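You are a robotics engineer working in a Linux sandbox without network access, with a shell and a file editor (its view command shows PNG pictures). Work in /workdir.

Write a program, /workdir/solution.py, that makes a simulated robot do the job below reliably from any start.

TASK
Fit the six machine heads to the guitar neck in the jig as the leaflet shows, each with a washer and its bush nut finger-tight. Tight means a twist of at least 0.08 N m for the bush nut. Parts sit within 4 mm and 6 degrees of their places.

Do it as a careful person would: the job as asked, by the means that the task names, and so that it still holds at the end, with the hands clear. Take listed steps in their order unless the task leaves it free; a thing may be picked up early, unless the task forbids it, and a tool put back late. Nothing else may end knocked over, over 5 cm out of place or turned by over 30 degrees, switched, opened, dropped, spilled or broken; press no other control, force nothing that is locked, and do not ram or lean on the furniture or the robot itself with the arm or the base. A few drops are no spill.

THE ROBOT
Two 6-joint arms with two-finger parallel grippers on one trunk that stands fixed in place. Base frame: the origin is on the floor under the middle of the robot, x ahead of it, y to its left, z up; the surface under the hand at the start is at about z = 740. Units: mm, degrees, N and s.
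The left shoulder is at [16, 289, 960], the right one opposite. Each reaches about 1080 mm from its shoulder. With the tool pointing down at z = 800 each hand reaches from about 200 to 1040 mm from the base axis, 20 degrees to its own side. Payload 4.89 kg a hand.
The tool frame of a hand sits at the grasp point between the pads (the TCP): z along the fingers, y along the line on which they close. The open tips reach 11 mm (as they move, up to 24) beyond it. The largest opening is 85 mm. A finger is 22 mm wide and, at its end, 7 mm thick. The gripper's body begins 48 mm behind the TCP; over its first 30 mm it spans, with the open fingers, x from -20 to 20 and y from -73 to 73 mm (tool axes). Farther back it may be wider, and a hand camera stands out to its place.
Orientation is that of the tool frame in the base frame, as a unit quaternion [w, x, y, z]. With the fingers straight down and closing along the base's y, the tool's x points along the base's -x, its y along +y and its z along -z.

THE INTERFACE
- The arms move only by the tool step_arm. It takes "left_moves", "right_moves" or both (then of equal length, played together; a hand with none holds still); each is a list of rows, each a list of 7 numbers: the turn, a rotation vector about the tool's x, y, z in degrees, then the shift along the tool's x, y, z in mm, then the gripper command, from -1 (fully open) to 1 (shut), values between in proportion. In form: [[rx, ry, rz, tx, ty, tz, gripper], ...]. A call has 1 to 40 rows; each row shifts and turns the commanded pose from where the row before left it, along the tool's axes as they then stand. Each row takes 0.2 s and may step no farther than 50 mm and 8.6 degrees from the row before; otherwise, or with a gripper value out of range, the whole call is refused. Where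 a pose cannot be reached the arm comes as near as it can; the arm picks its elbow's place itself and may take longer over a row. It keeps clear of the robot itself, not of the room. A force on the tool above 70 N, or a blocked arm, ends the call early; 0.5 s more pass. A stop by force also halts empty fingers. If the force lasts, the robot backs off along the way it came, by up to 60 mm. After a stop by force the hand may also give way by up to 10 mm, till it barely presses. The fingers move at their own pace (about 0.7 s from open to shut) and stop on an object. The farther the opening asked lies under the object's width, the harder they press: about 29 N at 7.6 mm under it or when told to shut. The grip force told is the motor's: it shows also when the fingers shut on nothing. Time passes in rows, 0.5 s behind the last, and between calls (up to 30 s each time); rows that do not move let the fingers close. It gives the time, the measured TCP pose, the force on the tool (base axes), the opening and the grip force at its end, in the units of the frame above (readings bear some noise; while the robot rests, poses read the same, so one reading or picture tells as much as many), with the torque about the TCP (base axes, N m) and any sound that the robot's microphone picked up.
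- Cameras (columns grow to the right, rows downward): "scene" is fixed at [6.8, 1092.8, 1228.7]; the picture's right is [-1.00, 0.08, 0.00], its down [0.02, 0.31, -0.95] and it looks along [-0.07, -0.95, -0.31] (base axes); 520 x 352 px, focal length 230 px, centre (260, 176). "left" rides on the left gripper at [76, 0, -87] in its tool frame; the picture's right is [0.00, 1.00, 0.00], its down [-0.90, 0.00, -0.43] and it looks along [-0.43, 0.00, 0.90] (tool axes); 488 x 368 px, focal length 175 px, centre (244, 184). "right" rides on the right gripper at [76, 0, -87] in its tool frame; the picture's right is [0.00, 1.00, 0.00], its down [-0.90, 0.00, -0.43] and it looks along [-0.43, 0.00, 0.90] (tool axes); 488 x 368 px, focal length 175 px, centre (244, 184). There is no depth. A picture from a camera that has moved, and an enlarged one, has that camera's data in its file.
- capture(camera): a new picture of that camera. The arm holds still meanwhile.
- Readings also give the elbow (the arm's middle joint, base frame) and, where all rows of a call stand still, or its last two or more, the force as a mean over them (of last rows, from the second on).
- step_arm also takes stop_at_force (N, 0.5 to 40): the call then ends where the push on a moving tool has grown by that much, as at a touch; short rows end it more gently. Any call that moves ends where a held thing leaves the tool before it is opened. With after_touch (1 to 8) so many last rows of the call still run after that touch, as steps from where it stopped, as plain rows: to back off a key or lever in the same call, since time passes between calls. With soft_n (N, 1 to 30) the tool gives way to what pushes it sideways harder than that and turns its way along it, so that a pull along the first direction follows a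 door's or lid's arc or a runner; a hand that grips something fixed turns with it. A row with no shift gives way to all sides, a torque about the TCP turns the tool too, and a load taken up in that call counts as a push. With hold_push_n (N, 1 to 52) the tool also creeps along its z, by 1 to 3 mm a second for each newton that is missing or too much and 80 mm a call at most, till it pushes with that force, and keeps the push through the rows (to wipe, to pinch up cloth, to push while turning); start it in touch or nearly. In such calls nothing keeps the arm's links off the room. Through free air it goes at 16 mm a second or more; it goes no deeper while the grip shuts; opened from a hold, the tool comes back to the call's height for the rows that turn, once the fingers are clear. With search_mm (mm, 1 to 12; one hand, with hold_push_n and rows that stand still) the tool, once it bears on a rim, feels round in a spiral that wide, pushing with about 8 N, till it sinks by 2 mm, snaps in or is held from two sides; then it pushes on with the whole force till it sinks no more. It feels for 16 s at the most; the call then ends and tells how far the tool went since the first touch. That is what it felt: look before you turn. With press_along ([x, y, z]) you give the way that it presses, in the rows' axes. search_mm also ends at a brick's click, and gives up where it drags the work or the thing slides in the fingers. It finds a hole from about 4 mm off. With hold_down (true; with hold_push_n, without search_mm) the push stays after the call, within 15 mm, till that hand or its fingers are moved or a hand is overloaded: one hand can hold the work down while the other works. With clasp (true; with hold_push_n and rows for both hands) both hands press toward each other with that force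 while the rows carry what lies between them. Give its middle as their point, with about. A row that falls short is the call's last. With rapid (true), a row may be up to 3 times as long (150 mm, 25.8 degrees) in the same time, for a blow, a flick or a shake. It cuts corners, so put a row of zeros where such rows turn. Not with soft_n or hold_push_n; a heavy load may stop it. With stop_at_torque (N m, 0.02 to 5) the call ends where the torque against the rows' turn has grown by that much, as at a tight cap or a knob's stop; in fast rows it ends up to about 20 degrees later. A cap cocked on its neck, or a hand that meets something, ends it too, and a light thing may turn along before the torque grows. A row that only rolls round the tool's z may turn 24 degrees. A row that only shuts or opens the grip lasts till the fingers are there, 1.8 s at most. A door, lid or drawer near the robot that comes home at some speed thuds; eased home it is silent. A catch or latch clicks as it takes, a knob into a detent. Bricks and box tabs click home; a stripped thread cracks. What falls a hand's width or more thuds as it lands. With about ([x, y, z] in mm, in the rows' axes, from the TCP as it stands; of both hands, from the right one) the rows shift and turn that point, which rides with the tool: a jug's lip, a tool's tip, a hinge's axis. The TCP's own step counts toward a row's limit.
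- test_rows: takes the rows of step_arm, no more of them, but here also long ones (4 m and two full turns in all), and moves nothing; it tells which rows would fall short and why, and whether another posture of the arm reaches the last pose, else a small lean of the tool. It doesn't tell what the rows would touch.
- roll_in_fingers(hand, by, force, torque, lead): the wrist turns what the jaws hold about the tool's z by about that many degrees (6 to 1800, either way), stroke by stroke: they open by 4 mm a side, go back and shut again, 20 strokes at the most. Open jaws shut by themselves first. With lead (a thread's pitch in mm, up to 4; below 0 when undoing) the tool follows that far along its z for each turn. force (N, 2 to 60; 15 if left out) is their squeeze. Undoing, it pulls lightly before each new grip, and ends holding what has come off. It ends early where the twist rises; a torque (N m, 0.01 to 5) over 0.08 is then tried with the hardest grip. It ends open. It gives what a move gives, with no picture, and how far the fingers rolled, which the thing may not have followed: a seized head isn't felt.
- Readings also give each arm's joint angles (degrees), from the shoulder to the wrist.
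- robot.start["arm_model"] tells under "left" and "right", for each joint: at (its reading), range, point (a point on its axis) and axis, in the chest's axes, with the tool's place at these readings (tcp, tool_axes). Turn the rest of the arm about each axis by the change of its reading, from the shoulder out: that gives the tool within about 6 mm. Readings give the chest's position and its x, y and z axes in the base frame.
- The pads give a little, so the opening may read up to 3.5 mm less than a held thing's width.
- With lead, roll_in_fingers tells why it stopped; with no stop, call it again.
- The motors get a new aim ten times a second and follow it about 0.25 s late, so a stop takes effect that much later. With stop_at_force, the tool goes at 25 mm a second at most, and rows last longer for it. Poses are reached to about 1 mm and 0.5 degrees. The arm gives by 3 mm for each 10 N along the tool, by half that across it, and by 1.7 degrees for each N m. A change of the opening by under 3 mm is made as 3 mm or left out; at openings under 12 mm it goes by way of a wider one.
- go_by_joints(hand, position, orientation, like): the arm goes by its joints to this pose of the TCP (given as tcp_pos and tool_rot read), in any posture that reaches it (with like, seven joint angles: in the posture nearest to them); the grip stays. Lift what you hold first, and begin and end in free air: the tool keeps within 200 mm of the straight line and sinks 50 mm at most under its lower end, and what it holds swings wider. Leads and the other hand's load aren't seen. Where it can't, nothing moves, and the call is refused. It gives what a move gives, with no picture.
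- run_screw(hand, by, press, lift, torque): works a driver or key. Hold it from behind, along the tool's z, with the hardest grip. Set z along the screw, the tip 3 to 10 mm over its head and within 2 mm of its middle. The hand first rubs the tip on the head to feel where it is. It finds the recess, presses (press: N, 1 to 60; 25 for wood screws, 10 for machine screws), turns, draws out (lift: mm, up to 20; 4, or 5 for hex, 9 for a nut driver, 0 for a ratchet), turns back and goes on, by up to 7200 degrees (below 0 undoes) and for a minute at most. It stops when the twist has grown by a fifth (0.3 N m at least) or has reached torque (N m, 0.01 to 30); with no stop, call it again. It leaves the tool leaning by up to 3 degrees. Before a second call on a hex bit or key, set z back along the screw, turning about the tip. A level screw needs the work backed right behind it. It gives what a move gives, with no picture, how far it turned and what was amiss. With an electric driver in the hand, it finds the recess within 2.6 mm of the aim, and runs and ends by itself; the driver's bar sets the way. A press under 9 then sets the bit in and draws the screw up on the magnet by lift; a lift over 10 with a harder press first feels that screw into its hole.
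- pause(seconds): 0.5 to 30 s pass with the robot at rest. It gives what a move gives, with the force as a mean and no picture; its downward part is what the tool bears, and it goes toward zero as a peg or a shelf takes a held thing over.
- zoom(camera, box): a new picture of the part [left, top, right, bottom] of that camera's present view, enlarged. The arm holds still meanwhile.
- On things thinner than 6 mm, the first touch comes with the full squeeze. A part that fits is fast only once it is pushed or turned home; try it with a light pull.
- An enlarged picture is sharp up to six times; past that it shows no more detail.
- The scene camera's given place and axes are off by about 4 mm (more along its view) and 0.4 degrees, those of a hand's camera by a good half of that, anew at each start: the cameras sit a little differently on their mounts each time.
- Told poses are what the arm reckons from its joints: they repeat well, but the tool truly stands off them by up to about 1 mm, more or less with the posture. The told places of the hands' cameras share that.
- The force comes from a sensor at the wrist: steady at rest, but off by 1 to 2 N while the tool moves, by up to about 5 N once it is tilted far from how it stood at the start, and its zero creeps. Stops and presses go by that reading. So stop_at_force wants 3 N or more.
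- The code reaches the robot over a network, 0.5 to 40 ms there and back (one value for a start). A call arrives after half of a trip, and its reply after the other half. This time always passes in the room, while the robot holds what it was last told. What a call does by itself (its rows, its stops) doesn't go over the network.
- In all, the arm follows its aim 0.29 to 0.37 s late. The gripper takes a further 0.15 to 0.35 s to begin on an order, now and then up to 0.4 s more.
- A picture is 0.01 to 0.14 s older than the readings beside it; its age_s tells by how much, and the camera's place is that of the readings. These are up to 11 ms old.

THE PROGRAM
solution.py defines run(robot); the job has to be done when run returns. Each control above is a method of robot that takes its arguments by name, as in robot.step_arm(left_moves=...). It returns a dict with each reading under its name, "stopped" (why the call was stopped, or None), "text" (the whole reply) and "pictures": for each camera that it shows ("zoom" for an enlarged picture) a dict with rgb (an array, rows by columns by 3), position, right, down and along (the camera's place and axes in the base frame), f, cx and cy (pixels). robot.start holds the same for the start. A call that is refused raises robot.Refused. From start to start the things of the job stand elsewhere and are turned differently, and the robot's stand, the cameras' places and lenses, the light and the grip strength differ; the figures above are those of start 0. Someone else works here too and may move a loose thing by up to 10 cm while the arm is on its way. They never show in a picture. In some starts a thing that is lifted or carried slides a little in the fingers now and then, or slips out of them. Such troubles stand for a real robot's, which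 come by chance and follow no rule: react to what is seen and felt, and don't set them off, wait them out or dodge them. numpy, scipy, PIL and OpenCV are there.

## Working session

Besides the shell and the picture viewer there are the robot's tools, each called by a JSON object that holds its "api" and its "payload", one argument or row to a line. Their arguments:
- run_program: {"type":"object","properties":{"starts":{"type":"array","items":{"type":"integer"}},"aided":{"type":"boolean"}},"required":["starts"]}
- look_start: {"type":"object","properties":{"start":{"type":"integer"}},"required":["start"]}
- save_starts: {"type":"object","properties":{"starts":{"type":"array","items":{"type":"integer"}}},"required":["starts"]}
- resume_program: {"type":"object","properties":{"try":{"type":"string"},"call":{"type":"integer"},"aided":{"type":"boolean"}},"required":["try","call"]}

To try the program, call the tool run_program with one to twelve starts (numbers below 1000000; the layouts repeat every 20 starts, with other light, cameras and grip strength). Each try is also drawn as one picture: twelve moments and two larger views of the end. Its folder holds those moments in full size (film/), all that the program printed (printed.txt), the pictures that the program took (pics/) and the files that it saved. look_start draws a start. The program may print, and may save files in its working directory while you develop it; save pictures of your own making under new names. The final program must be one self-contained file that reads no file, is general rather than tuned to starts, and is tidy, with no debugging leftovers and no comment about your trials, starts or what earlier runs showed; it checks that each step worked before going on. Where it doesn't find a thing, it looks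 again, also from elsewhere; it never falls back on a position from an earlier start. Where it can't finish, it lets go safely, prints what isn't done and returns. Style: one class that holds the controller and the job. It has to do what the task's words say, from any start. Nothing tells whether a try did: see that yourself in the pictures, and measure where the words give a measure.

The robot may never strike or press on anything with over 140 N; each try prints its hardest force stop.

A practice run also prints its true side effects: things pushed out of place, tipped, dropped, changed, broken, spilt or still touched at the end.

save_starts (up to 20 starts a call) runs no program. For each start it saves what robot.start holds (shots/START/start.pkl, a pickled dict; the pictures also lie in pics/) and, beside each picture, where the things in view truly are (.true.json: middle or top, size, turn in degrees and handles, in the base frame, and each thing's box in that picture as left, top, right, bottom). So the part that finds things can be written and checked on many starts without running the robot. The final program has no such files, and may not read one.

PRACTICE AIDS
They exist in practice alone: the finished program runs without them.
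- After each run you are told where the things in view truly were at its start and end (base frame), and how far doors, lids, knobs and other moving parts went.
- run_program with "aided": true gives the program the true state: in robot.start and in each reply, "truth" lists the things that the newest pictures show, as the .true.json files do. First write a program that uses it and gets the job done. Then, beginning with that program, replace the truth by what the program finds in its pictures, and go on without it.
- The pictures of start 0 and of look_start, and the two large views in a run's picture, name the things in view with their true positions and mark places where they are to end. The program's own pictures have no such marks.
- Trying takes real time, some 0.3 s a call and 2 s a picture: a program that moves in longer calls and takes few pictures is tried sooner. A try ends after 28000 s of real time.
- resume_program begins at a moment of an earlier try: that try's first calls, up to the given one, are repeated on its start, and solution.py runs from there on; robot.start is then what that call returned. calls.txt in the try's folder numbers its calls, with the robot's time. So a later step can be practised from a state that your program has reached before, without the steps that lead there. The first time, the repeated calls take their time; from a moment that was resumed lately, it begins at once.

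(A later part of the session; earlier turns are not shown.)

```bash
cd /workdir && sed -n 1,520p src/n_class.py
```

```text
class Mishap(Exception):
    """A step went wrong, but it may be tried again."""


class MachineHeadFitter:
    """One hand works at a time, whichever reaches better, while the other waits to its side."""

    def __init__(self, robot):
        self.robot = robot
        self.reply = robot.start
        self.left, self.right = (
            SimpleNamespace(name=name, side=side, axis=np.array([60.0, 420.0 * side]), opening=OPENING,
                            f=robot.start["pictures"][name]["f"],
                            size=np.array(robot.start["pictures"][name]["rgb"].shape[1::-1], float),
                            mount=np.zeros(6), balance=np.ones(3), jig=None)
            for name, side in (("left", 1), ("right", -1)))
        self.arm = self.right
        self.loose_heads = []
        self.stock = []         # the washers or nuts that were last seen on the pegs
        self.astray = None      # where one that has left its peg was last known to be
        self.mishaps = 0

    # Moving. Places are those of the fingertips; yaw 0 has the camera on the robot's side.

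    def reading(self, name):
        return np.array(self.reply[f"{self.arm.name}_{name}"])

    def tool(self):
        axes = Rotation.from_quat(np.roll(self.reading("tool_rot"), -1)).as_matrix()
        return self.reading("tcp_pos") + TIP * axes[:, 2], axes

    def yaw(self):
        axes = self.tool()[1]
        return float(np.degrees(np.arctan2(-axes[0, 1], axes[1, 1])))

    def in_hand(self, point):
        tip, axes = self.tool()
        return axes.T @ (point[:3] - tip)

    def in_base(self, point):
        tip, axes = self.tool()
        return tip + axes @ point

    @staticmethod
    def distance(arm, point):
        return np.linalg.norm(point[:2] - arm.axis)

    def heading(self, tip):
        """The yaw at which the wrist is in the middle of its range."""
        x, y = tip[:2] - self.arm.axis
        return np.degrees(np.arctan2(y, x) + self.arm.side * np.arcsin(min(1.0, 127 / np.hypot(x, y))))

    def step(self, rows, **options):
        """Plays rows of [turn, shift] with the present opening. False if a stop that was asked for ended them."""
        grip = 1 - 2 * self.arm.opening / OPENING
        for i in range(0, len(rows), 40):
            moves = [[*map(float, row), grip] for row in rows[i:i + 40]]
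            self.reply = self.robot.step_arm(**{self.arm.name + "_moves": moves}, **options)
            stopped = self.reply["stopped"]
            if stopped and (not options or "left the tool" in stopped):
                raise Mishap(stopped)
            if stopped:
                return False
        return True

    def rows_through(self, poses):
        """Rows that pass through poses (tip, axes). The robot rounds each to 0.1, so the rest is carried on."""
        tip, axes = self.tool()
        tcp, rows = tip - TIP * axes[:, 2], []
        for next_tip, next_axes in poses:
            row = np.r_[Rotation.from_matrix(axes.T @ next_axes).as_rotvec(degrees=True),
                        axes.T @ (next_tip - TIP * next_axes[:, 2] - tcp)].round(1)
            tcp, axes = tcp + axes @ row[3:], axes @ Rotation.from_rotvec(row[:3], degrees=True).as_matrix()
            rows.append(row)
        return rows

    def move(self, *stations, pace=40.0, rest=2, **options):
        """Goes through stations (tip, yaw) with the fingers straight down."""
        tip = self.tool()[0]
        yaw = self.heading(tip) + wrap(self.yaw() - self.heading(tip))
        poses = []
        for goal, goal_yaw in stations:
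            goal = np.asarray(goal, float)
            goal_yaw = self.heading(goal) + wrap(goal_yaw - self.heading(goal))
            count = int(np.ceil(max(np.linalg.norm(goal - tip) / pace, abs(goal_yaw - yaw) / (pace / 5), 1e-3)))
            shares = (np.r_[np.arange(count) + 0.5, count] / count) if count > 1 else [1.0]
            poses += [(tip + share * (goal - tip), turn(yaw + share * (goal_yaw - yaw)) @ DOWN) for share in shares]
            tip, yaw = goal, goal_yaw
        return self.step(self.rows_through(poses) + [STILL] * rest, **options)

    def travel(self, tip, yaw, over=None, **options):
        """Goes up to the height over, across, and down to tip."""
        here, over = self.tool()[0], over or self.clear
        stations = [(np.r_[here[:2], over], self.yaw())] if here[2] < over - 2 else []
        if tip[2] < over - 2:
            stations.append((np.r_[tip[:2], over], yaw))
        return self.move(*stations, (tip, yaw), **options)

    def shift(self, by, swing=0.0, pace=20.0, rest=0, **options):
        """A straight move, given in the base frame, and a turn about the upright."""
        tip, axes = self.tool()
        count = max(1, int(np.ceil(max(np.linalg.norm(by) / pace, abs(swing) / 6))))
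        shares = np.arange(1, count + 1) / count
        poses = [(tip + np.multiply(by, share), turn(swing * share) @ axes) for share in shares]
        return self.step(self.rows_through(poses) + [STILL] * rest, **options)

    def align(self, point, goal, within=0.6, tries=3):
        """Nudges the hand, which moves by whole millimetres, until a point that rides with it is at goal."""
        for _ in range(tries):
            miss = goal - self.in_base(point)
            if np.abs(miss[:2]).max() < within and abs(miss[2]) < max(within, 0.7):
                return
            self.shift(miss.round())

    def trim(self, point, goal):
        """Takes up what is left under a millimetre by leaning the hand in steps of half a degree."""
        for _ in range(2):
            miss = self.in_hand(goal) - point
            lean = np.clip(np.round(2 * np.degrees([-miss[1], miss[0]]) / (TIP + point[2])) / 2, -2, 2)
            if np.abs(miss[:2]).max() < 0.2:
                return
            self.step([[*lean, 0, 0, 0, 0]])

    def press(self, depth, force, pace=1.5):
        """Goes down until the push has grown by force. True if it did so within depth."""
        return not self.shift([0, 0, -depth], pace=pace, stop_at_force=force)

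    def grip(self, opening):
        self.arm.opening = opening
        self.step([STILL])
        return self.reading("gripper_width")

    def holding(self):
        return self.reading("gripper_force") > 5 and self.reading("gripper_width") > 0.6

    def let_go(self):
        """Sets down whatever the hand holds, opens it a little and lifts it clear."""
        try:
            if self.holding():
                self.press(max(1.0, self.tool()[0][2] - BENCH), 4, pace=3)
        except Mishap:
            pass
        self.grip(min(OPENING, self.reading("gripper_width") + 12))
        self.shift([0, 0, max(0.0, BENCH + 85 - self.tool()[0][2])])

    def attempt(self, action, *arguments):
        """The action's result, or None, with the hand empty and clear, after a mishap."""
        try:
            return action(*arguments)
        except Mishap as mishap:
            NOTE("MISHAP", action.__name__, mishap, self.tool()[0] - self.jig[:3], self.reading("gripper_width"))
            self.mishaps += 1
            if self.astray is not None and "left the tool" in str(mishap):
                self.astray = self.tool()[0]
            self.let_go()
            return None

    def park(self):
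        self.travel(np.array([430.0, 520.0 * self.arm.side, 990.0]), 0, BENCH + 120, rest=0)

    def use(self, arm):
        if arm is not self.arm:
            self.park()
            self.arm = arm

    # Seeing.

    def view_of(self, picture):
        u, _, vt = np.linalg.svd(np.column_stack([picture[name] for name in ("right", "down", "along")]))
        axes = u @ vt
        view = SimpleNamespace(rgb=(picture["rgb"] * self.arm.balance).astype(np.float32), f=picture["f"],
                               centre=np.array([picture["cx"], picture["cy"]]) - 0.5, told_axes=axes,
                               told_place=self.reading("tcp_pos") + axes @ CAMERA_AXES.T @ CAMERA_PLACE)
        return remounted(view, self.arm.mount)

    def look(self, point=None, span=None):
        """A picture from the hand's camera, enlarged to about span mm round point if that is given."""
        arm = self.arm
        if point is None:
            return self.view_of(self.robot.capture(camera=arm.name)["pictures"][arm.name])
        q = (self.in_hand(point) + [0, 0, TIP] - CAMERA_PLACE) @ CAMERA_AXES - arm.mount[:3]
        half = arm.size / 2 * np.clip(span * arm.f / q[2] / arm.size[0], 1 / 6, 1)
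        middle = np.clip(arm.f * q[:2] / q[2] + arm.size / 2, half, arm.size - half)
        box = [int(round(a)) for a in (*(middle - half), *(middle + half))]
        return self.view_of(self.robot.zoom(camera=arm.name, box=box)["pictures"]["zoom"])

    def hover(self, point, height, yaw, ahead):
        """Brings the camera over point, or so far behind it, with the fingertips at height."""
        tip = np.r_[point[:2], height] + turn(yaw) @ [CAMERA_PLACE[0] - ahead, 0, 0]
        limit = REACH - max(0.0, height - 850) / 4
        tip[:2] = self.arm.axis + (tip[:2] - self.arm.axis) * min(1.0, limit / self.distance(self.arm, tip))
        self.travel(tip, yaw, rest=3)

    def look_down(self, point, height, span, yaw=0.0, ahead=0.0):
        self.hover(point, height, yaw, ahead)
        return self.look(point, span)

    # Step 1 of the leaflet: the jig. Each hand finds it in its own reckoning.

    @property
    def jig(self):
        return self.arm.jig

    @property
    def bench(self):
        return self.jig[2] - JIG_HEIGHT

    @property
    def clear(self):
        """A height at which empty fingertips pass over everything in the work area."""
        return self.jig[2] + 52

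    def find_jig(self):
        """Finds the nests from high up and takes the bench's grey as the camera's neutral."""
        for spot in ((640, 40), (560, 200), (620, -200)):
            self.move(((*spot, 1010), 0))
            view = self.look()
            blue, cells = plan(view, blueness(view.rgb), (spot[0] - 20, spot[1], BENCH + JIG_HEIGHT), (220, 350), 2.0)
            score, jig = best_matches(blue, cells, nests_pattern, (65, 80), range(-20, 21, 5))[0]
            NOTE("jig", score, jig)
            if score > 0.48:
                bench = plan(view, view.rgb, placed(jig, (-115, -250, -JIG_HEIGHT)), (45, 200), 3.0)[0]
                grey = np.nanmedian(bench.reshape(-1, 3), axis=0)
                self.arm.balance = grey.mean() / grey
                self.arm.jig = fit(view, blueness(view.rgb), NESTS, jig, (4, 3, 2), FLAT)[0]
                return
        raise RuntimeError("the jig was not found")

    def trace_nests(self, view):
        blue = blueness(cv2.GaussianBlur(view.rgb, (0, 0), 0.6))
        flat, cells = plan(view, blue, self.jig[:3] + [0, 0, 2], (75, 90), 1.0)
        guess = best_matches(flat, cells, nests_pattern, (60, 75), [self.jig[3]])[0][1]
        pose, met = fit(view, blue, NESTS, guess, (4, 4, 3, 2, 1), (0, 0, 0, 0, 3, 3))
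        return trace(view, blue, NESTS, pose, 0.8), met

    def calibrate(self):
        """Feels the jig's height, then gets the camera's mount and the jig's pose from several sides."""
        heading = self.heading(self.jig)
        self.arm.opening = 14.0
        self.travel(placed(self.jig, (0, -130, 10)), heading - 90 * self.arm.side)
        if not self.press(20, 4):
            raise RuntimeError("the jig's top was not felt")
        self.jig[2] = self.tool()[0][2]
        self.arm.opening = OPENING
        shots = []
        for swing, ahead, aside, height in ((-90, 40, 35, 52), (-90, 10, -45, 62), (0, 30, 0, 52),
                                            (90, 40, -45, 52), (90, 10, 35, 62)):
            yaw = heading + swing * self.arm.side
            spot = self.jig[:3] + turn(heading) @ [aside, 0, 0]
            self.hover(spot, self.jig[2] + height, yaw, ahead)
            view = self.look(self.jig, 185)
            edges, met = self.trace_nests(view)
            if met > 0.6:
                shots.append((view, edges))
        if len(shots) < 4:
            raise RuntimeError("the nests were not seen well enough")

        def residual(x):
            return np.concatenate([gaps(remounted(view, x[:6]), edges, x[6:]) for view, edges in shots])

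        x = solve(residual, np.r_[np.zeros(6), self.jig], [0.2] * 3 + [3] * 3 + list(FLAT), (30, 10, 3, 1, 0.5, 0.4))
        NOTE("mount", x, np.median(np.abs(residual(x))))
        if np.median(np.abs(residual(x))) > 0.4:
            raise RuntimeError("the views of the nests disagree")
        self.arm.mount, self.arm.jig = x[:6], x[6:]

    def set_up(self):
        for arm in (self.left, self.right):
            self.use(arm)
            self.find_jig()
            self.calibrate()

    # Step 2: the machine heads.

    def nest(self, index):
        """A head's pose in its nest: the key points outward."""
        return np.r_[placed(self.jig, GRID[index]), self.jig[3] + (180 if GRID[index, 0] > 0 else 0), 0, 0]

    def survey_heads(self, wanted):
        """Looks along the bench until so many loose heads are seen."""
        self.use(self.right)
        self.arm.opening = OPENING
        for x, y in ((-130, -260), (-130, -520), (-90, 120), (40, -260)):
            spot = placed(self.jig, (x, y, -JIG_HEIGHT))
            view = self.look_down(spot, spot[2] + 150, 520)
            for head in heads_in(view, spot, (190, 270), 24):
                in_nests = np.all(np.abs(head[:2] - self.jig[:2]) < (45, 65))
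                if not in_nests and all(np.linalg.norm(head[:2] - other[:2]) > 20 for other in self.loose_heads):
                    self.loose_heads.append(head)
            if len(self.loose_heads) >= wanted:
                return

    def grasp_twist(self, *poses):
        """The least turn of a head in the hand that keeps the wrist in range at these poses."""
        return min(range(-45, 46, 3), key=lambda twist: abs(twist) + 100 * sum(
            max(0, abs(wrap(pose[3] - twist - self.heading(pose))) - WRIST) for pose in poses))

    def pick_head(self, head, nest):
        """Takes a head by its post, key toward the camera. Its pose as gripped, or None."""
        self.arm.opening = 24.0
        for _ in range(3):
            yaw = head[3] - self.grasp_twist(head, nest)
            self.travel(head[:3] + [0, 0, HEAD_HEIGHT + 14], yaw)
            view = self.look(placed(head, KEY / 2), 105)
            seen = heads_in(view, placed(head, KEY * [1, 1, 0]), (35, 35), 2)
            if not seen:
                return None
            nearest = min(seen, key=lambda pose: np.linalg.norm(pose[:2] - head[:2]))
            before, head = head, fit_key(view, nearest, (1.0, 0.8), FLAT)[0]
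            if np.linalg.norm(head[:2] - before[:2]) < 6 and abs(wrap(head[3] - before[3])) < 10:
                break
        else:
            return None
        above = self.tool()[0][2]
        self.move((np.r_[head[:2], above - 8], yaw), (head[:3] + [0, 0, 18], yaw), pace=12, rest=0)
        self.align(np.zeros(3), head[:3] + [0, 0, 18], within=0.9)
        width = self.grip(0.0)
        if not 2.0 < width < 7.5:
            self.grip(24.0)
            return None
        tip, axes = self.tool()
        head[:3] -= axes[:, 1] * (axes[:, 1] @ (head[:3] - tip))
        return head

    def seat_head(self, head, nest):
        """Carries the gripped head to its nest and sets it in. True if it then stands there."""
        foot, twist = self.in_hand(head), wrap(head[3] - self.yaw())
        self.travel(nest[:3] + [0, 0, foot[2] + 7], nest[3] - twist, self.jig[2] + HEAD_HEIGHT + 8 + foot[2])
        guess = np.r_[self.in_base(foot), self.yaw() + twist, 0, 0]
        view = self.look(placed(guess, KEY / 2 + [0, 0, 6]), 75)
        head, met = fit_key(view, guess, (3, 1.5, 0.8), FLAT)
        NOTE("in hand", head - guess, met)
        foot = self.in_hand(head) * [1, 0, 1]
        key = placed(head, KEY) - self.in_base(foot)
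        twist = wrap(np.degrees(np.arctan2(key[1], key[0]) - np.arctan2(KEY[1], KEY[0])) - self.yaw())
        aim = placed(nest, (-0.4, 0, 4))
        self.move((aim - self.in_base(foot) + self.tool()[0], nest[3] - twist), rest=0)
        self.align(foot, aim)
        self.step([STILL] * 4, hold_push_n=5)
        if self.in_base(foot)[2] > nest[2] + 0.7:
            self.step([[0, 0, 0, x, y, 0] for x, y in ((1, 0), (0, 1), (0, -1), (0, -1), (0, 1), (-1, 0))], hold_push_n=5)
        self.grip(20.0)
        self.shift([0, 0, self.clear - self.tool()[0][2]], rest=2)
        view = self.look(placed(nest, KEY / 2 + [0, 0, 6]), 90)
        seen, met = fit_key(view, nest, (3, 1.5, 0.8), FLAT)
        top = (post_top(view, nest[:3] + [0, 0, HEAD_HEIGHT], 6)[0] - nest[:3]) @ turn(nest[3])
        foot = (seen[:3] - nest[:3]) @ turn(nest[3])
        NOTE("check", foot, wrap(seen[3] - nest[3]), met, top)
        if met > 0.7 and all(-2.0 < at[0] < 0.8 and abs(at[1]) < 1.1 for at in (top, foot)):
            return True
        if met > 0.7:
            self.loose_heads.insert(0, seen)
        return False

    def fit_heads(self):
        empty = list(range(6))
        for _ in range(16):
            if not empty:
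                return
            if not self.loose_heads:
                self.survey_heads(len(empty))
                if not self.loose_heads:
                    break
            far = [i for i in empty if self.distance(self.right, self.nest(i)) > REACH]
            if far or any(self.distance(self.right, head) > REACH for head in self.loose_heads):
                self.use(self.left)
                self.loose_heads.sort(key=lambda pose: self.distance(self.left, pose))
            else:
                self.use(self.right)
            head = self.loose_heads.pop(0)
            index = min(far or empty, key=lambda i: (np.linalg.norm(self.nest(i)[:2] - head[:2]) > 20,
                                                     abs(wrap(self.nest(i)[3] - head[3]))))
            head = self.attempt(self.pick_head, head, self.nest(index))
            if head is not None and self.attempt(self.seat_head, head, self.nest(index)):
                empty.remove(index)
        if empty:
            raise RuntimeError(f"{len(empty)} machine heads are not in their nests")

    # Step 3: the neck.

    def find_neck(self):
        """The neck's pose from its frets and dots."""
        for x, y in ((130, -250), (60, -120), (130, -380)):
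            spot = placed(self.jig, (x, y, 38))
            view = self.look_down(spot, spot[2] + 140, 560, ahead=70)
            flat, cells = plan(view, np.log(view.rgb[..., 1] + 20), spot, (220, 300), 1.5)
            score, middle = best_matches(flat, cells, fingerboard_pattern, (60, 145), range(-16, 17))[0]
            NOTE("neck", score, middle)
            if score > 0.4:
                neck = np.r_[placed(middle, -BALANCE), middle[3:]]
                return fit_fingerboard(view, neck, (-400, -120), (3, 2, 1.5))[0]
        raise RuntimeError("the neck was not found")

    def see_fingerboard(self, neck):
        """The neck's pose from the stretch round the hand."""
        view = self.look(placed(neck, BALANCE - [0, 45, 0]), 190)
        seen, met = fit_fingerboard(view, neck, (BALANCE[1] - 100, BALANCE[1] + 20), (5, 3, 2, 1, 0.8))
        NOTE("fingerboard", (seen - self.jig).round(1), np.abs(seen - neck).max(), met)
        if met < 0.6:
            raise Mishap("the fingerboard is not where it was expected")
        return seen

    def carried(self, pose, before):
        """Where a part is that has ridden with the hand since the tool stood at before."""
        tip, axes = self.tool()
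        swing = axes @ before[1].T
        angles = Rotation.from_matrix(swing @ turn(*pose[3:])).as_euler("ZYX", degrees=True)
        return np.r_[tip + swing @ (pose[:3] - before[0]), angles]

    def pick_neck(self, neck):
        """Grips the neck at its balance point. Its pose."""
        self.arm.opening = 66.0
        self.travel(placed(neck, BALANCE) + [0, 0, 10], neck[3] + 90, self.clear + 10, rest=3)
        neck = self.see_fingerboard(neck)
        grasp = placed(neck, BALANCE) - [0, 0, 23]
        self.move((grasp + [0, 0, 25], neck[3] + 90), (grasp, neck[3] + 90), pace=12, rest=0)
        self.align(np.zeros(3), grasp)
        if not 42 < self.grip(0.0) < 52:
            raise Mishap("the neck was not gripped")
        return neck

    def steer_neck(self, neck, rise):
        """Holds the neck over its place, rise above it, true to what the hand can do. Its pose."""
        for _ in range(6):
            lean = abs(BALANCE[1] * np.radians(neck[5]))
            miss = placed(self.jig, BALANCE + [0, 0, FACE + rise + lean]) - placed(neck, BALANCE)
            swing = wrap(self.jig[3] - neck[3])
            if np.abs(miss[:2]).max() < 0.65 and abs(miss[2]) < 2 and abs(swing) < 0.27:
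                break
            before = self.tool()
            self.shift(miss.round(), round(swing * 2) / 2, pace=15, rest=4)
            neck = self.see_fingerboard(self.carried(neck, before))
        return neck

    def seat_neck(self, neck):
        """Lifts the neck and lowers it over the posts. True if it then lies in its place."""
        on_posts = np.linalg.norm(neck[:2] - self.jig[:2]) < 3 and neck[2] < self.jig[2] + FACE + 10
        neck = self.pick_neck(neck)
        before = self.tool()
        self.shift([0, 0, 12 if on_posts else 40], pace=6, rest=3)
        neck = self.see_fingerboard(self.carried(neck, before))
        if not on_posts:
            neck = self.steer_neck(neck, 36)
            before = self.tool()
            self.shift([0, 0, -22], pace=3, rest=3)
            neck = self.see_fingerboard(self.carried(neck, before))
        self.steer_neck(neck, 13)
        self.press(24, 9)
        self.grip(66.0)
        self.shift([0, 0, 32], rest=3)
        neck = self.see_fingerboard(np.r_[placed(self.jig, (0, 0, FACE)), self.jig[3:]])
        heel = placed(neck, HEEL) - placed(self.jig, HEEL + [0, 0, FACE])
        return abs(neck[2] - self.jig[2] - FACE - 1) < 2 and abs(heel[2] - 0.5) < 2.5

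    def fit_neck(self):
        for _ in range(4):
            neck = self.find_neck()
            ends = (placed(neck, BALANCE), placed(self.jig, BALANCE))
            self.use(min(self.left, self.right, key=lambda arm: max(self.distance(arm, end) for end in ends)))
            if self.attempt(self.seat_neck, neck):
                return
        raise RuntimeError("the neck is not seated")

    # Step 4: the washers. The left hand reaches all posts and the whole peg board.

    def post(self, index):
        return placed(self.jig, GRID[index] + [0, 0, HEAD_HEIGHT])

    def survey_posts(self):
        view = self.look_down(self.jig[:3] + [0, 0, HEAD_HEIGHT], self.clear + 15, 135)
        found = [post_top(view, self.post(index), 2) for index in range(6)]
        NOTE("posts", [(top - self.post(i))[:2] for i, (top, _) in enumerate(found)], np.array([score for _, score in found]))
        if min(score for _, score in found) < 0.45:
            raise RuntimeError("a post does not stand through its hole")
        return [top for top, _ in found]

    def survey_rack(self):
        """The peg board's pose, and the picture that shows it."""
        for x, y in ((-135, -10), (-120, -150), (-120, 130)):
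            spot = placed(self.jig, (x, y, RACK_HEIGHT - JIG_HEIGHT))
            view = self.look_down(spot, spot[2] + 120, 430)
            rack, score = rack_in(view, spot)
            NOTE("rack", rack - self.jig, score)
            if score > 0.5 and abs(rack[1] - spot[1]) < 80:
                return rack, view
        raise RuntimeError("the peg board was not found")

    def survey_rings(self, kind):
        """The tops of the washers or nuts on the pegs."""
        rack, view = self.survey_rack()
        middle = np.r_[rack[:2], self.bench + PEG_HEIGHT]
        found = [ring for score, ring in rings_in(view, kind, middle, (90, 140), 12)
                 if score > 0.65 and np.linalg.norm((placed(rack, PEGS) - ring)[:, :2], axis=1).min() < 5]
        NOTE("survey", kind.name, len(found))
        return sorted(found, key=lambda ring: ring[1])

    def pick_ring(self, kind, ring):
        """Lifts a washer off its peg, or a nut that stands upright. Where its top is in the hand."""
        self.arm.opening = kind.width + 8
        self.travel(ring + [0, 0, 10], 0)
        view = self.look(ring, 70)
        ring, met = best_place(view, kind.outline, rings_in(view, kind, ring, (22, 22), 1)[0][1], (1, 1, 0), 0.3, kind.yaws)
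        if met < 0.75:
            raise Mishap(f"the {kind.name} has been moved")
        grasp, yaw = ring[:3] - [0, 0, kind.bite], ring[3]
        if not self.move((grasp + [0, 0, 8], yaw), (grasp, yaw), pace=6, rest=0, stop_at_force=8):
            raise Mishap("the fingers met something")
        self.align(np.zeros(3), grasp)
        width = self.grip(kind.squeeze)
        point = self.in_hand(ring) * [1, 0, 1]
        self.astray = ring[:3]
        if abs(width - kind.width) > 1.2:
            raise Mishap(f"the {kind.name} was not gripped")
        self.shift([0, 0, 12], pace=4)
        return point

    def take(self, kind):
        """Takes up a washer or nut, one that has fallen first. Where its top is in the hand."""
```

```bash
cd /workdir && sed -n 520,957p src/n_class.py
```

```text
        """Takes up a washer or nut, one that has fallen first. Where its top is in the hand."""
        point = None if self.astray is None else self.recover(kind, [self.astray])
        if point is not None:
            return point
        self.astray = None
        stock, self.stock = self.stock or self.survey_rings(kind), []
        if stock:
            point = self.pick_ring(kind, stock[0])
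            self.stock = stock[1:]
            return point
        point = self.recover(kind, placed(self.jig, [(x, y, 0) for y in (0, -180, 180) for x in (-125, -15, 80)]))
        if point is None:
            raise RuntimeError(f"no loose {kind.name} was found")
        return point

    def bring(self, kind, top):
        """Fetches a washer or nut to just above a post's top. Where it then is in the hand."""
        point = self.take(kind)
        above = top + [0, 0, kind.height + 3]
        self.travel(above - DOWN @ point, 0, pace=CARRY)
        view = self.look(self.in_base(point), 50)
        seen, score = best_place(view, kind.outline, self.in_base(point), (5, 0.5, 0), 0.3, [self.yaw()])
        NOTE("held", self.in_hand(seen) - point, score, self.reading("gripper_width"))
        if not self.holding():
            raise Mishap(f"the {kind.name} has slipped")
        if abs(self.in_hand(seen)[0] - point[0]) > 0.7:
            point = self.in_hand(seen) * [1, 0, 1]
        self.align(point, above)
        self.trim(point, above)
        return point

    def inspect(self, index):
        """From straight above: a post's top, and the offset of its washer or None if none lies there."""
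        view = self.look_down(self.post(index), self.clear, 50)
        top, top_score = post_top(view, self.post(index), 2)
        level = np.r_[top[:2], self.jig[2] + FACE + WASHER.height]
        washer, score = best_place(view, circle(7.5), level, (2.4, 2.4, 0), 0.3)
        NOTE("inspect", index, (washer[:3] - level)[:2], score)
        return top, washer[:3] - level if score > 0.6 else None

    def sweep(self, top):
        """With the fingertips round a post and down on the face, brushes its washer to the middle."""
        spot = np.r_[top[:2], self.jig[2] + FACE + 0.7]
        self.align(np.zeros(3), spot, within=0.8)
        self.trim(np.zeros(3), spot)
        self.shift([0, 0, round(self.jig[2] + FACE - 0.5 - self.tool()[0][2])])
        self.grip(13.0)
        self.grip(20.0)

    def centre_washer(self, index, within=0.65):
        """Sweeps a washer until a nut's sleeve will pass through it. The post's top."""
        for _ in range(4):
            top, offset = self.inspect(index)
            if offset is None:
                raise Mishap("no washer lies round the post")
            if np.linalg.norm(offset) < within:
                break
            across = np.degrees(np.arctan2(offset[1], offset[0])) + 90
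            self.arm.opening = 20.0
            self.travel(np.r_[top[:2], self.jig[2] + FACE + 1], wrap(across, 180), pace=25, rest=0)
            self.sweep(top)
            within = max(within, 0.65)
        return top

    def place_washer(self, index, top):
        if self.mishaps and self.inspect(index)[1] is not None:
            return True
        self.bring(WASHER, top)
        self.shift([0, 0, self.jig[2] + FACE + 0.7 - self.tool()[0][2]], pace=3, stop_at_force=4)
        self.grip(20.0)
        self.sweep(top)
        if self.inspect(index)[1] is None:
            raise Mishap("no washer lies round the post")
        self.astray = None
        return True

    def fit_washers(self):
        self.use(self.left)
        self.stock, self.astray, self.mishaps = [], None, 0
        for index, top in enumerate(self.survey_posts()):
            if not any(self.attempt(self.place_washer, index, top) for _ in range(8)):
                raise RuntimeError(f"{6 - index} washers are not on their posts")

    # Step 5: the bush nuts.

    def place_nut(self, index):
        """Slides a nut down a post and lets it go at the start of the thread."""
        if self.mishaps and self.see_nut(index)[1] > 0.55:
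            return True
        top = self.centre_washer(index)
        point = self.bring(NUT, top)
        self.press(17, 3)
        for _ in range(2):
            if self.in_base(point)[2] > top[2] + 5:
                self.step([STILL], hold_push_n=4, search_mm=2)
                NOTE("searched", self.in_base(point) - top)
        if self.in_base(point)[2] > top[2] + 5:
            raise Mishap("the nut does not go over its post")
        self.grip(17.0)
        self.astray = None
        return True

    def see_nut(self, index):
        """From beside a post: the place and yaw of its nut's top face, and how plainly it is seen."""
        if np.linalg.norm(self.tool()[0] - self.post(index)) > 15:
            self.arm.opening = 20.0
            self.travel(self.post(index) + [0, 0, 3], 0)
        view = self.look(self.post(index) - [0, 0, 6], 50)
        top = post_top(view, self.post(index), 2)[0]
        nut, met = best_place(view, NUT.outline, top - [0, 0, 5], (0, 0, 4), 0.3, NUT.yaws)
        NOTE("nut", index, nut[2] - self.jig[2], met)
        return nut, met

    def roll(self, angle, opening, **options):
        """Sets the opening, then turns the hand about its own axis; a positive angle screws in."""
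        self.arm.opening = opening
        turned = np.linspace(0, angle, int(np.ceil(abs(angle) / 23.5)) + 1).round(1)
        return self.step([STILL] + [[0, 0, part, 0, 0, 0] for part in np.diff(turned)], **options)

    def straddle(self, nut):
        """Puts the open fingers beside a nut's flats, with the wrist wound back. The stroke that this leaves."""
        spot = np.r_[nut[:2], self.jig[2] + FACE + 2.7]
        heading = self.heading(spot)
        wound = WRIST - (heading + WRIST - nut[3]) % 60
        self.arm.opening = 17.0
        self.move((spot, self.yaw()), pace=15, rest=0)
        self.roll(wrap(self.yaw() - heading) - wound, 17.0)
        self.align(np.zeros(3), spot)
        self.trim(np.zeros(3), spot)
        return (wound + WRIST) // 60 * 60

    def run_down(self, angle, stroke):
        """Spins the nut in by about that angle. False if it stuck before."""
        spot = self.tool()[0]; LOG = []
        while angle > 0:
            self.align(np.zeros(3), spot, within=0.9)
            part = min(stroke, np.ceil(angle / 60) * 60)
            if not self.roll(part, 8.0, stop_at_torque=0.1):
                NOTE("stuck", angle, self.yaw(), self.reading("torque"))
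                self.grip(17.0)
                return False
            angle -= part; LOG.append(self.tool()[0][2] - spot[2])
            self.roll(-part if angle > 0 else min(0, stroke - part - 170), 17.0); LOG.append(self.tool()[0][2] - spot[2])
        NOTE("strokes", spot[2] - self.jig[2], np.round(LOG, 1), self.tool()[0] - spot)
        return True

    def tighten(self):
        """True if the nut took the twist."""
        self.reply = self.robot.roll_in_fingers(hand=self.arm.name, by=720, force=15, torque=TWIST, lead=PITCH)
        self.arm.opening = 18.0
        return "torque asked" in (self.reply["stopped"] or "")

    def screw(self, index):
        """Screws a nut down onto its washer. True once it is there and tight."""
        stuck = tight = swept = False
        for _ in range(8):
            nut, met = self.see_nut(index)
            if met < 0.35:
                raise Mishap("no nut is seen on the post")
            rise = nut[2] - self.jig[2] - SEATED
            if tight and rise < 0.8:
                return True
            if (stuck or tight) and rise >= 0.8:
                self.straddle(nut)
                self.roll(120, 17.0)
                self.roll(-120, 0.0)
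                self.grip(17.0)
            if (stuck or tight) and rise >= 0.8 or rise > THREAD + 0.3 and not swept:
                self.centre_washer(index, within=0.0)
                stuck, tight, swept = False, False, True
                continue
            stroke = self.straddle(nut)
            stuck = not self.run_down(rise / PITCH * 360 - 150, stroke)
            tight = not stuck and self.tighten()
        return False

    def fit_nuts(self):
        self.stock, self.astray, self.mishaps = [], None, 0
        for index in range(6):
            if not any(self.attempt(self.place_nut, index) for _ in range(8)):
                raise RuntimeError(f"{6 - index} bush nuts are not on their posts")
            if not any(self.attempt(self.screw, index) for _ in range(3)):
                raise RuntimeError("a bush nut does not screw home")

    # A washer or nut that has slipped from the fingers.

    def sight(self, kind, spot, rise, half):
        """The washers or nuts round spot, seen from three sides, each with its score."""
        views = []
        for offset in ((0, -65, 0), (0, 65, 0), (-75, 0, 0)):
            self.hover(spot + offset, self.clear + rise, 0, 0)
            views.append(self.look(spot, 2.8 * half[1]))
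        return sightings(views, LIKENESS[kind.name], spot, half, 0.3 * half[0], 0.25 + half[0] / 250)

    def find_stray(self, kind, spots):
        """A map of the ground, and the middle of a part that is on no peg or post; None if there is none."""
        self.arm.opening = OPENING
        rack = self.survey_rack()[0]
        homes = np.vstack([placed(rack, PEGS), placed(self.jig, GRID)])

        def at_home(point):
            return np.linalg.norm(homes[:, :2] - point[:2], axis=1).min() < 4

        for spot in spots:
            seen = self.sight(kind, np.r_[spot[:2], self.bench + 20], 30, (80, 110))
            rings = [point for score, point in seen if score > 0.6 and at_home(point)]
            NOTE("sighted", [(round(score, 2), (point - self.jig[:3]).round(1)) for score, point in seen if not at_home(point)][:4])
            for point in [point for score, point in seen if score > 0.45 and not at_home(point)][:3]:
                for score, stray in self.sight(kind, point, 0, (20, 20))[:3]:
                    NOTE("close", score, stray - self.jig[:3])
                    if score > 0.55 and not at_home(stray):
                        self.astray = stray
                        return ground_map(self.jig, rack, rings), stray
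        return None

    def touch_down(self, spot, yaw):
        """Sets the fingertips lightly on the ground at spot."""
        self.travel(spot + [0, 0, 14], self.heading(spot) + wrap(yaw - self.heading(spot), 180), rest=0)
        self.align(np.zeros(3), spot + [0, 0, 14])
        if not self.shift([0, 0, -11], pace=3, stop_at_force=5) or not self.press(6, 3, pace=0.7):
            NOTE("touch", self.tool()[0] - spot)
            raise Mishap("the ground is not at the height expected")

    def slide(self, part, by, offset, yaw):
        """Moves a flat thing with the shut fingertips: from above, or from behind if they stand off it."""
        self.arm.opening = 0.0
        self.touch_down(part + offset, yaw)
        if np.linalg.norm(offset) < 10:
            self.step([STILL], hold_push_n=10)
            self.shift(by, pace=5, hold_push_n=10)
        else:
            ahead = by / np.linalg.norm(by)
            goal = np.r_[(part + offset + by + 2 * ahead)[:2], self.tool()[0][2] + 0.3]
            self.shift([0, 0, 1], rest=1)
            for _ in range(16):
                miss = goal - self.tool()[0]
                if abs(miss[2]) > 0.52:
                    self.shift([0, 0, round(miss[2])], rest=1)
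                elif miss @ ahead > 0.8:
                    self.shift(miss * [1, 1, 0] * min(8 / (miss @ ahead), 1 - 0.5 / (miss @ ahead)), pace=4, rest=1)
                else:
                    break
            self.trim(np.zeros(3), goal)
        self.shift([0, 0, 8], pace=4)

    def widen_gap(self, ground, stray):
        """Draws the peg board back if the fingers have no room by a part between it and the jig. True if it did."""
        (x, _), (across, along) = within(self.jig, stray), within(ground.rack, stray)
        gap = across - RACK_HALF[0] - x - JIG_EDGE
        if x > -JIG_EDGE + 12 or across < RACK_HALF[0] - 2 or abs(along) > RACK_HALF[1] + 10 or gap > 30:
            return False
        spot = placed(ground.rack, (0, np.clip(along - wrap(along, 42), -84, 84), 0))
        self.slide(spot, (gap - 36) * way(self.jig[3]), np.zeros(3), ground.rack[3] + 90)
        return True

    def see_flat(self, guess, reach):
        """From straight above: the picture, and the middle of a flat washer's top or None."""
        view = self.look_down(guess, self.clear, 40 + 3 * reach)
        washer, met = best_place(view, WASHER.outline, guess, (reach, reach, 0), 0.4)
        NOTE("flat", washer[:3] - self.jig[:3], washer[:3] - guess, met)
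        if met > 0.7:
            self.astray = washer[:3]
        return view, washer[:3] if met > 0.7 else None

    def take_flat_washer(self, ground, level, washer):
        """Slides a washer until nearly half of it stands out over an edge, and takes it there."""
        places, reach = brinks(ground, level), 4
        for _ in range(24):
            view, washer = self.see_flat(washer, reach)
            if washer is None:
                raise Mishap("the washer was lost from sight")
            *brink, yaw = places[np.linalg.norm(places[:, :2] - washer[:2], axis=1).argmin()]
            beyond, aside = within(np.r_[brink, 0, yaw], washer)
            if beyond > -2.5 and abs(aside) < 2 and beyond < 8:
                edge, met = best_place(view, EDGE, washer + (4 - beyond) * way(yaw) - [0, 0, WASHER.height],
                                       3.5 * np.abs(way(yaw)).round(), 0.3, yaw + np.arange(-2, 2.1, 0.5))
                inside = -within(edge, washer)[0]
                NOTE("edge", inside, met, beyond, edge[3])
                if met < 0.5:
                    raise Mishap("the edge was not seen")
                if inside < 1.55:
                    return self.pinch_over_edge(washer, inside, edge[3])
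                plan = (inside - 1.0) * way(yaw), *holds(level, yaw)[0]
            else:
                plan = next_slide(ground, level, washer)
                if plan is None:
                    break
            NOTE("slide", *plan)
            self.slide(washer - [0, 0, WASHER.height], *plan)
            washer, reach = washer + 0.9 * plan[0], 4 + 0.25 * np.linalg.norm(plan[0])
        raise Mishap("the washer could not be slid to an edge")

    def pinch_over_edge(self, washer, inside, yaw):
        """Takes a washer with the side of the pads, from beyond the edge. Where its top is in the hand."""
        spot = washer + (inside + 10.9) * way(yaw) - [0, 0, 4.7]
        self.arm.opening = 20.0
        self.travel(spot + 3 * way(yaw), self.heading(spot) + wrap(yaw - self.heading(spot), 180), pace=20)
        self.align(np.zeros(3), spot)
        self.trim(np.zeros(3), spot)
        width = self.grip(12.0)
        point = self.in_hand(washer) * [1, 0, 1]
        NOTE("pinch", width, point, self.reading("ft_force"))
        if width < 12.8:
            raise Mishap("the washer was not gripped")
        self.shift([0, 0, 12], pace=3)
        return point

    def shift_stray(self, ground, level, stray, spot, swing=0.0):
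        """Grips a part however it lies and sets it down at spot, turned by swing."""
        place, yaw = free_grasp(ground, level, stray)
        self.arm.opening = 18.0
        self.touch_down(np.r_[place[:2], self.bench + level], yaw)
        self.shift([0, 0, 1])
        if self.grip(0.0) < 0.5:
            raise Mishap("the fingers closed on nothing")
        NOTE("stray gripped", self.reading("gripper_width"))
        self.set_down(spot + (place - stray) * [1, 1, 0], self.yaw() + swing)

    def set_down(self, spot, yaw):
        self.shift([0, 0, 12], pace=4)
        self.travel(spot + [0, 0, 10], yaw, pace=CARRY, rest=0)
        self.press(14, 3)
        self.grip(self.reading("gripper_width") + 6)
        self.astray = spot

    def lean_to(self, point, goal, lean, **options):
        """Leans the hand's top away from the robot by lean, with a point that rides with it at goal."""
        axes = turn(0, lean) @ DOWN
        start, first = self.in_base(point), self.tool()[1]
        swing = Rotation.from_matrix(axes @ first.T).as_rotvec(degrees=True)
        count = int(max(np.linalg.norm(goal - start) / 10, np.linalg.norm(swing) / 6)) + 1
        poses = []
        for share in np.arange(1, count + 1) / count:
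            between = Rotation.from_rotvec(share * swing, degrees=True).as_matrix() @ first
            poses.append((start + share * (goal - start) - between @ point, between))
        self.step(self.rows_through(poses) + [STILL], **options)

    def roll_over(self, nut):
        """Takes a nut by its head with a corner of the leaning pads, and sets it down turned by most of a right angle."""
        corner = np.array([-11.0, 0, 0])
        spot = nut[:3] + [ROLL_BACK, 0, 0]
        self.arm.opening = 20.0
        self.travel(spot + [0, 0, 40], 0, rest=0)
        self.lean_to(corner, spot + [0, 0, 25], 62)
        self.lean_to(corner, spot + [0, 0, 4], 62)
        self.align(corner, spot + [0, 0, 4])
        self.press(7, 3, pace=0.7)
        self.shift([0, 0, 1])
        width = self.grip(0.0)
        NOTE("roll", self.in_base(corner) - spot, width)
        self.look(nut[:3], 50)
        self.lean_to(corner, spot + [0, 0, 25], 62)
        self.lean_to(corner, spot + [0, 0, 14], -15)
        self.look(self.in_base(corner), 50)
        self.press(16, 3)
        NOTE("rolled", self.in_base(corner) - spot, self.reading("gripper_width"))
        self.grip(width + 6)
        self.lean_to(corner, spot + [0, 0, 30], -15)

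    def take_nut(self, ground, spot):
        """Stands up a nut that lies on the open bench, and takes it. Where its top is in the hand."""
        for _ in range(10):
            self.arm.opening = OPENING
            view = self.look_down(spot, spot[2] + 30, 110, ahead=40)
            flat = from_above(view, spot + [0, 0, 5], (35, 35), 0.4)
            likeness = nut_likeness(flat.rgb, 0.4)
            if likeness.max() < 0.4:
                raise Mishap("the nut was lost from sight")
            guess = spot + np.r_[np.array(np.unravel_index(likeness.argmax(), likeness.shape)) * 0.4 - 35, 0]
            fits = {rest: best_place(view, outline, guess, (4, 4, 0), 0.4, yaws) for rest, (outline, yaws) in RESTS.items()}
            rest = max(fits, key=lambda rest: fits[rest][1])
            nut = fits[rest][0]
            NOTE("rest", rest, nut - self.jig, [round(fit[1], 2) for fit in fits.values()])
            self.astray = nut[:3]
            if rest == "upright":
                return self.pick_ring(NUT, nut[:3] + [0, 0, NUT.height])
            swing = -wrap(nut[3], 360 if rest == "on its side" else 60)
            if abs(swing) < 12 and np.linalg.norm(nut[:3] - spot) < 25:
                self.roll_over(nut)
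                continue
            self.arm.opening = 20.0
            yaw = nut[3] + wrap(-swing / 2 - nut[3], 180)
            self.touch_down(nut[:3], yaw)
            self.shift([0, 0, 1])
            self.grip(0.0)
            self.set_down(spot, self.yaw() + swing)
        raise Mishap("the nut does not stand up")

    def recover(self, kind, spots):
        """Looks for a fallen part round these spots and takes it up. Where its top is in the hand, or None."""
        for _ in range(8):
            found = self.find_stray(kind, spots)
            if found is None:
                return None
            ground, stray = found
            level, spots = level_under(ground, stray), [stray]
            NOTE("STRAY", kind.name, stray - self.jig[:3], level)
            if self.widen_gap(ground, stray):
                continue
            top = np.r_[stray[:2], self.bench + level + WASHER.height]
            if kind is WASHER and stray[2] < top[2] + 2.5 and self.see_flat(top, 3)[1] is not None:
                return self.take_flat_washer(ground, level, top)
            if free_grasp(ground, level, stray) is None:
                plan = next_slide(ground, level, stray)
                if plan is None:
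                    break
                self.nudge(stray, *plan)
            elif kind is WASHER:
                spots = [placed(self.jig, (-JIG_EDGE + 14, -140, 0))]
                self.shift_stray(ground, level, stray, spots[0])
            else:
                spot = placed(self.jig, (-130, within(self.jig, ground.rack)[1] + 190, -JIG_HEIGHT))
                self.shift_stray(ground, level, stray, spot)
                return self.take_nut(ground, spot)
        raise Mishap(f"the fallen {kind.name} could not be taken up")

    def nudge(self, stray, by, offset, yaw):
        """Rakes a part that the fingers cannot get round a little way toward open ground."""
        self.arm.opening = 0.0
        self.travel(stray + offset + [0, 0, 12], self.heading(stray) + wrap(yaw - self.heading(stray), 180), rest=0)
        self.press(20, 3)
        self.shift(by * min(1.0, 10 / np.linalg.norm(by)), pace=3, hold_push_n=3)

    # The whole job.

    def work(self):
        steps = [("finding the jig", self.set_up), ("the machine heads", self.fit_heads), ("the neck", self.fit_neck),
                 ("the washers", self.fit_washers), ("the bush nuts", self.fit_nuts)]
        try:
            while steps:
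                steps[0][1]()
                self.save(steps[0][1].__name__)
                steps.pop(0)
            print("All six machine heads are fitted and their bush nuts are tight.")
        except (RuntimeError, Mishap, self.robot.Refused) as trouble:
            print(f"Stopped: {trouble}. Not done: {', '.join(name for name, _ in steps)}.")
            self.let_go()
        self.park()
```

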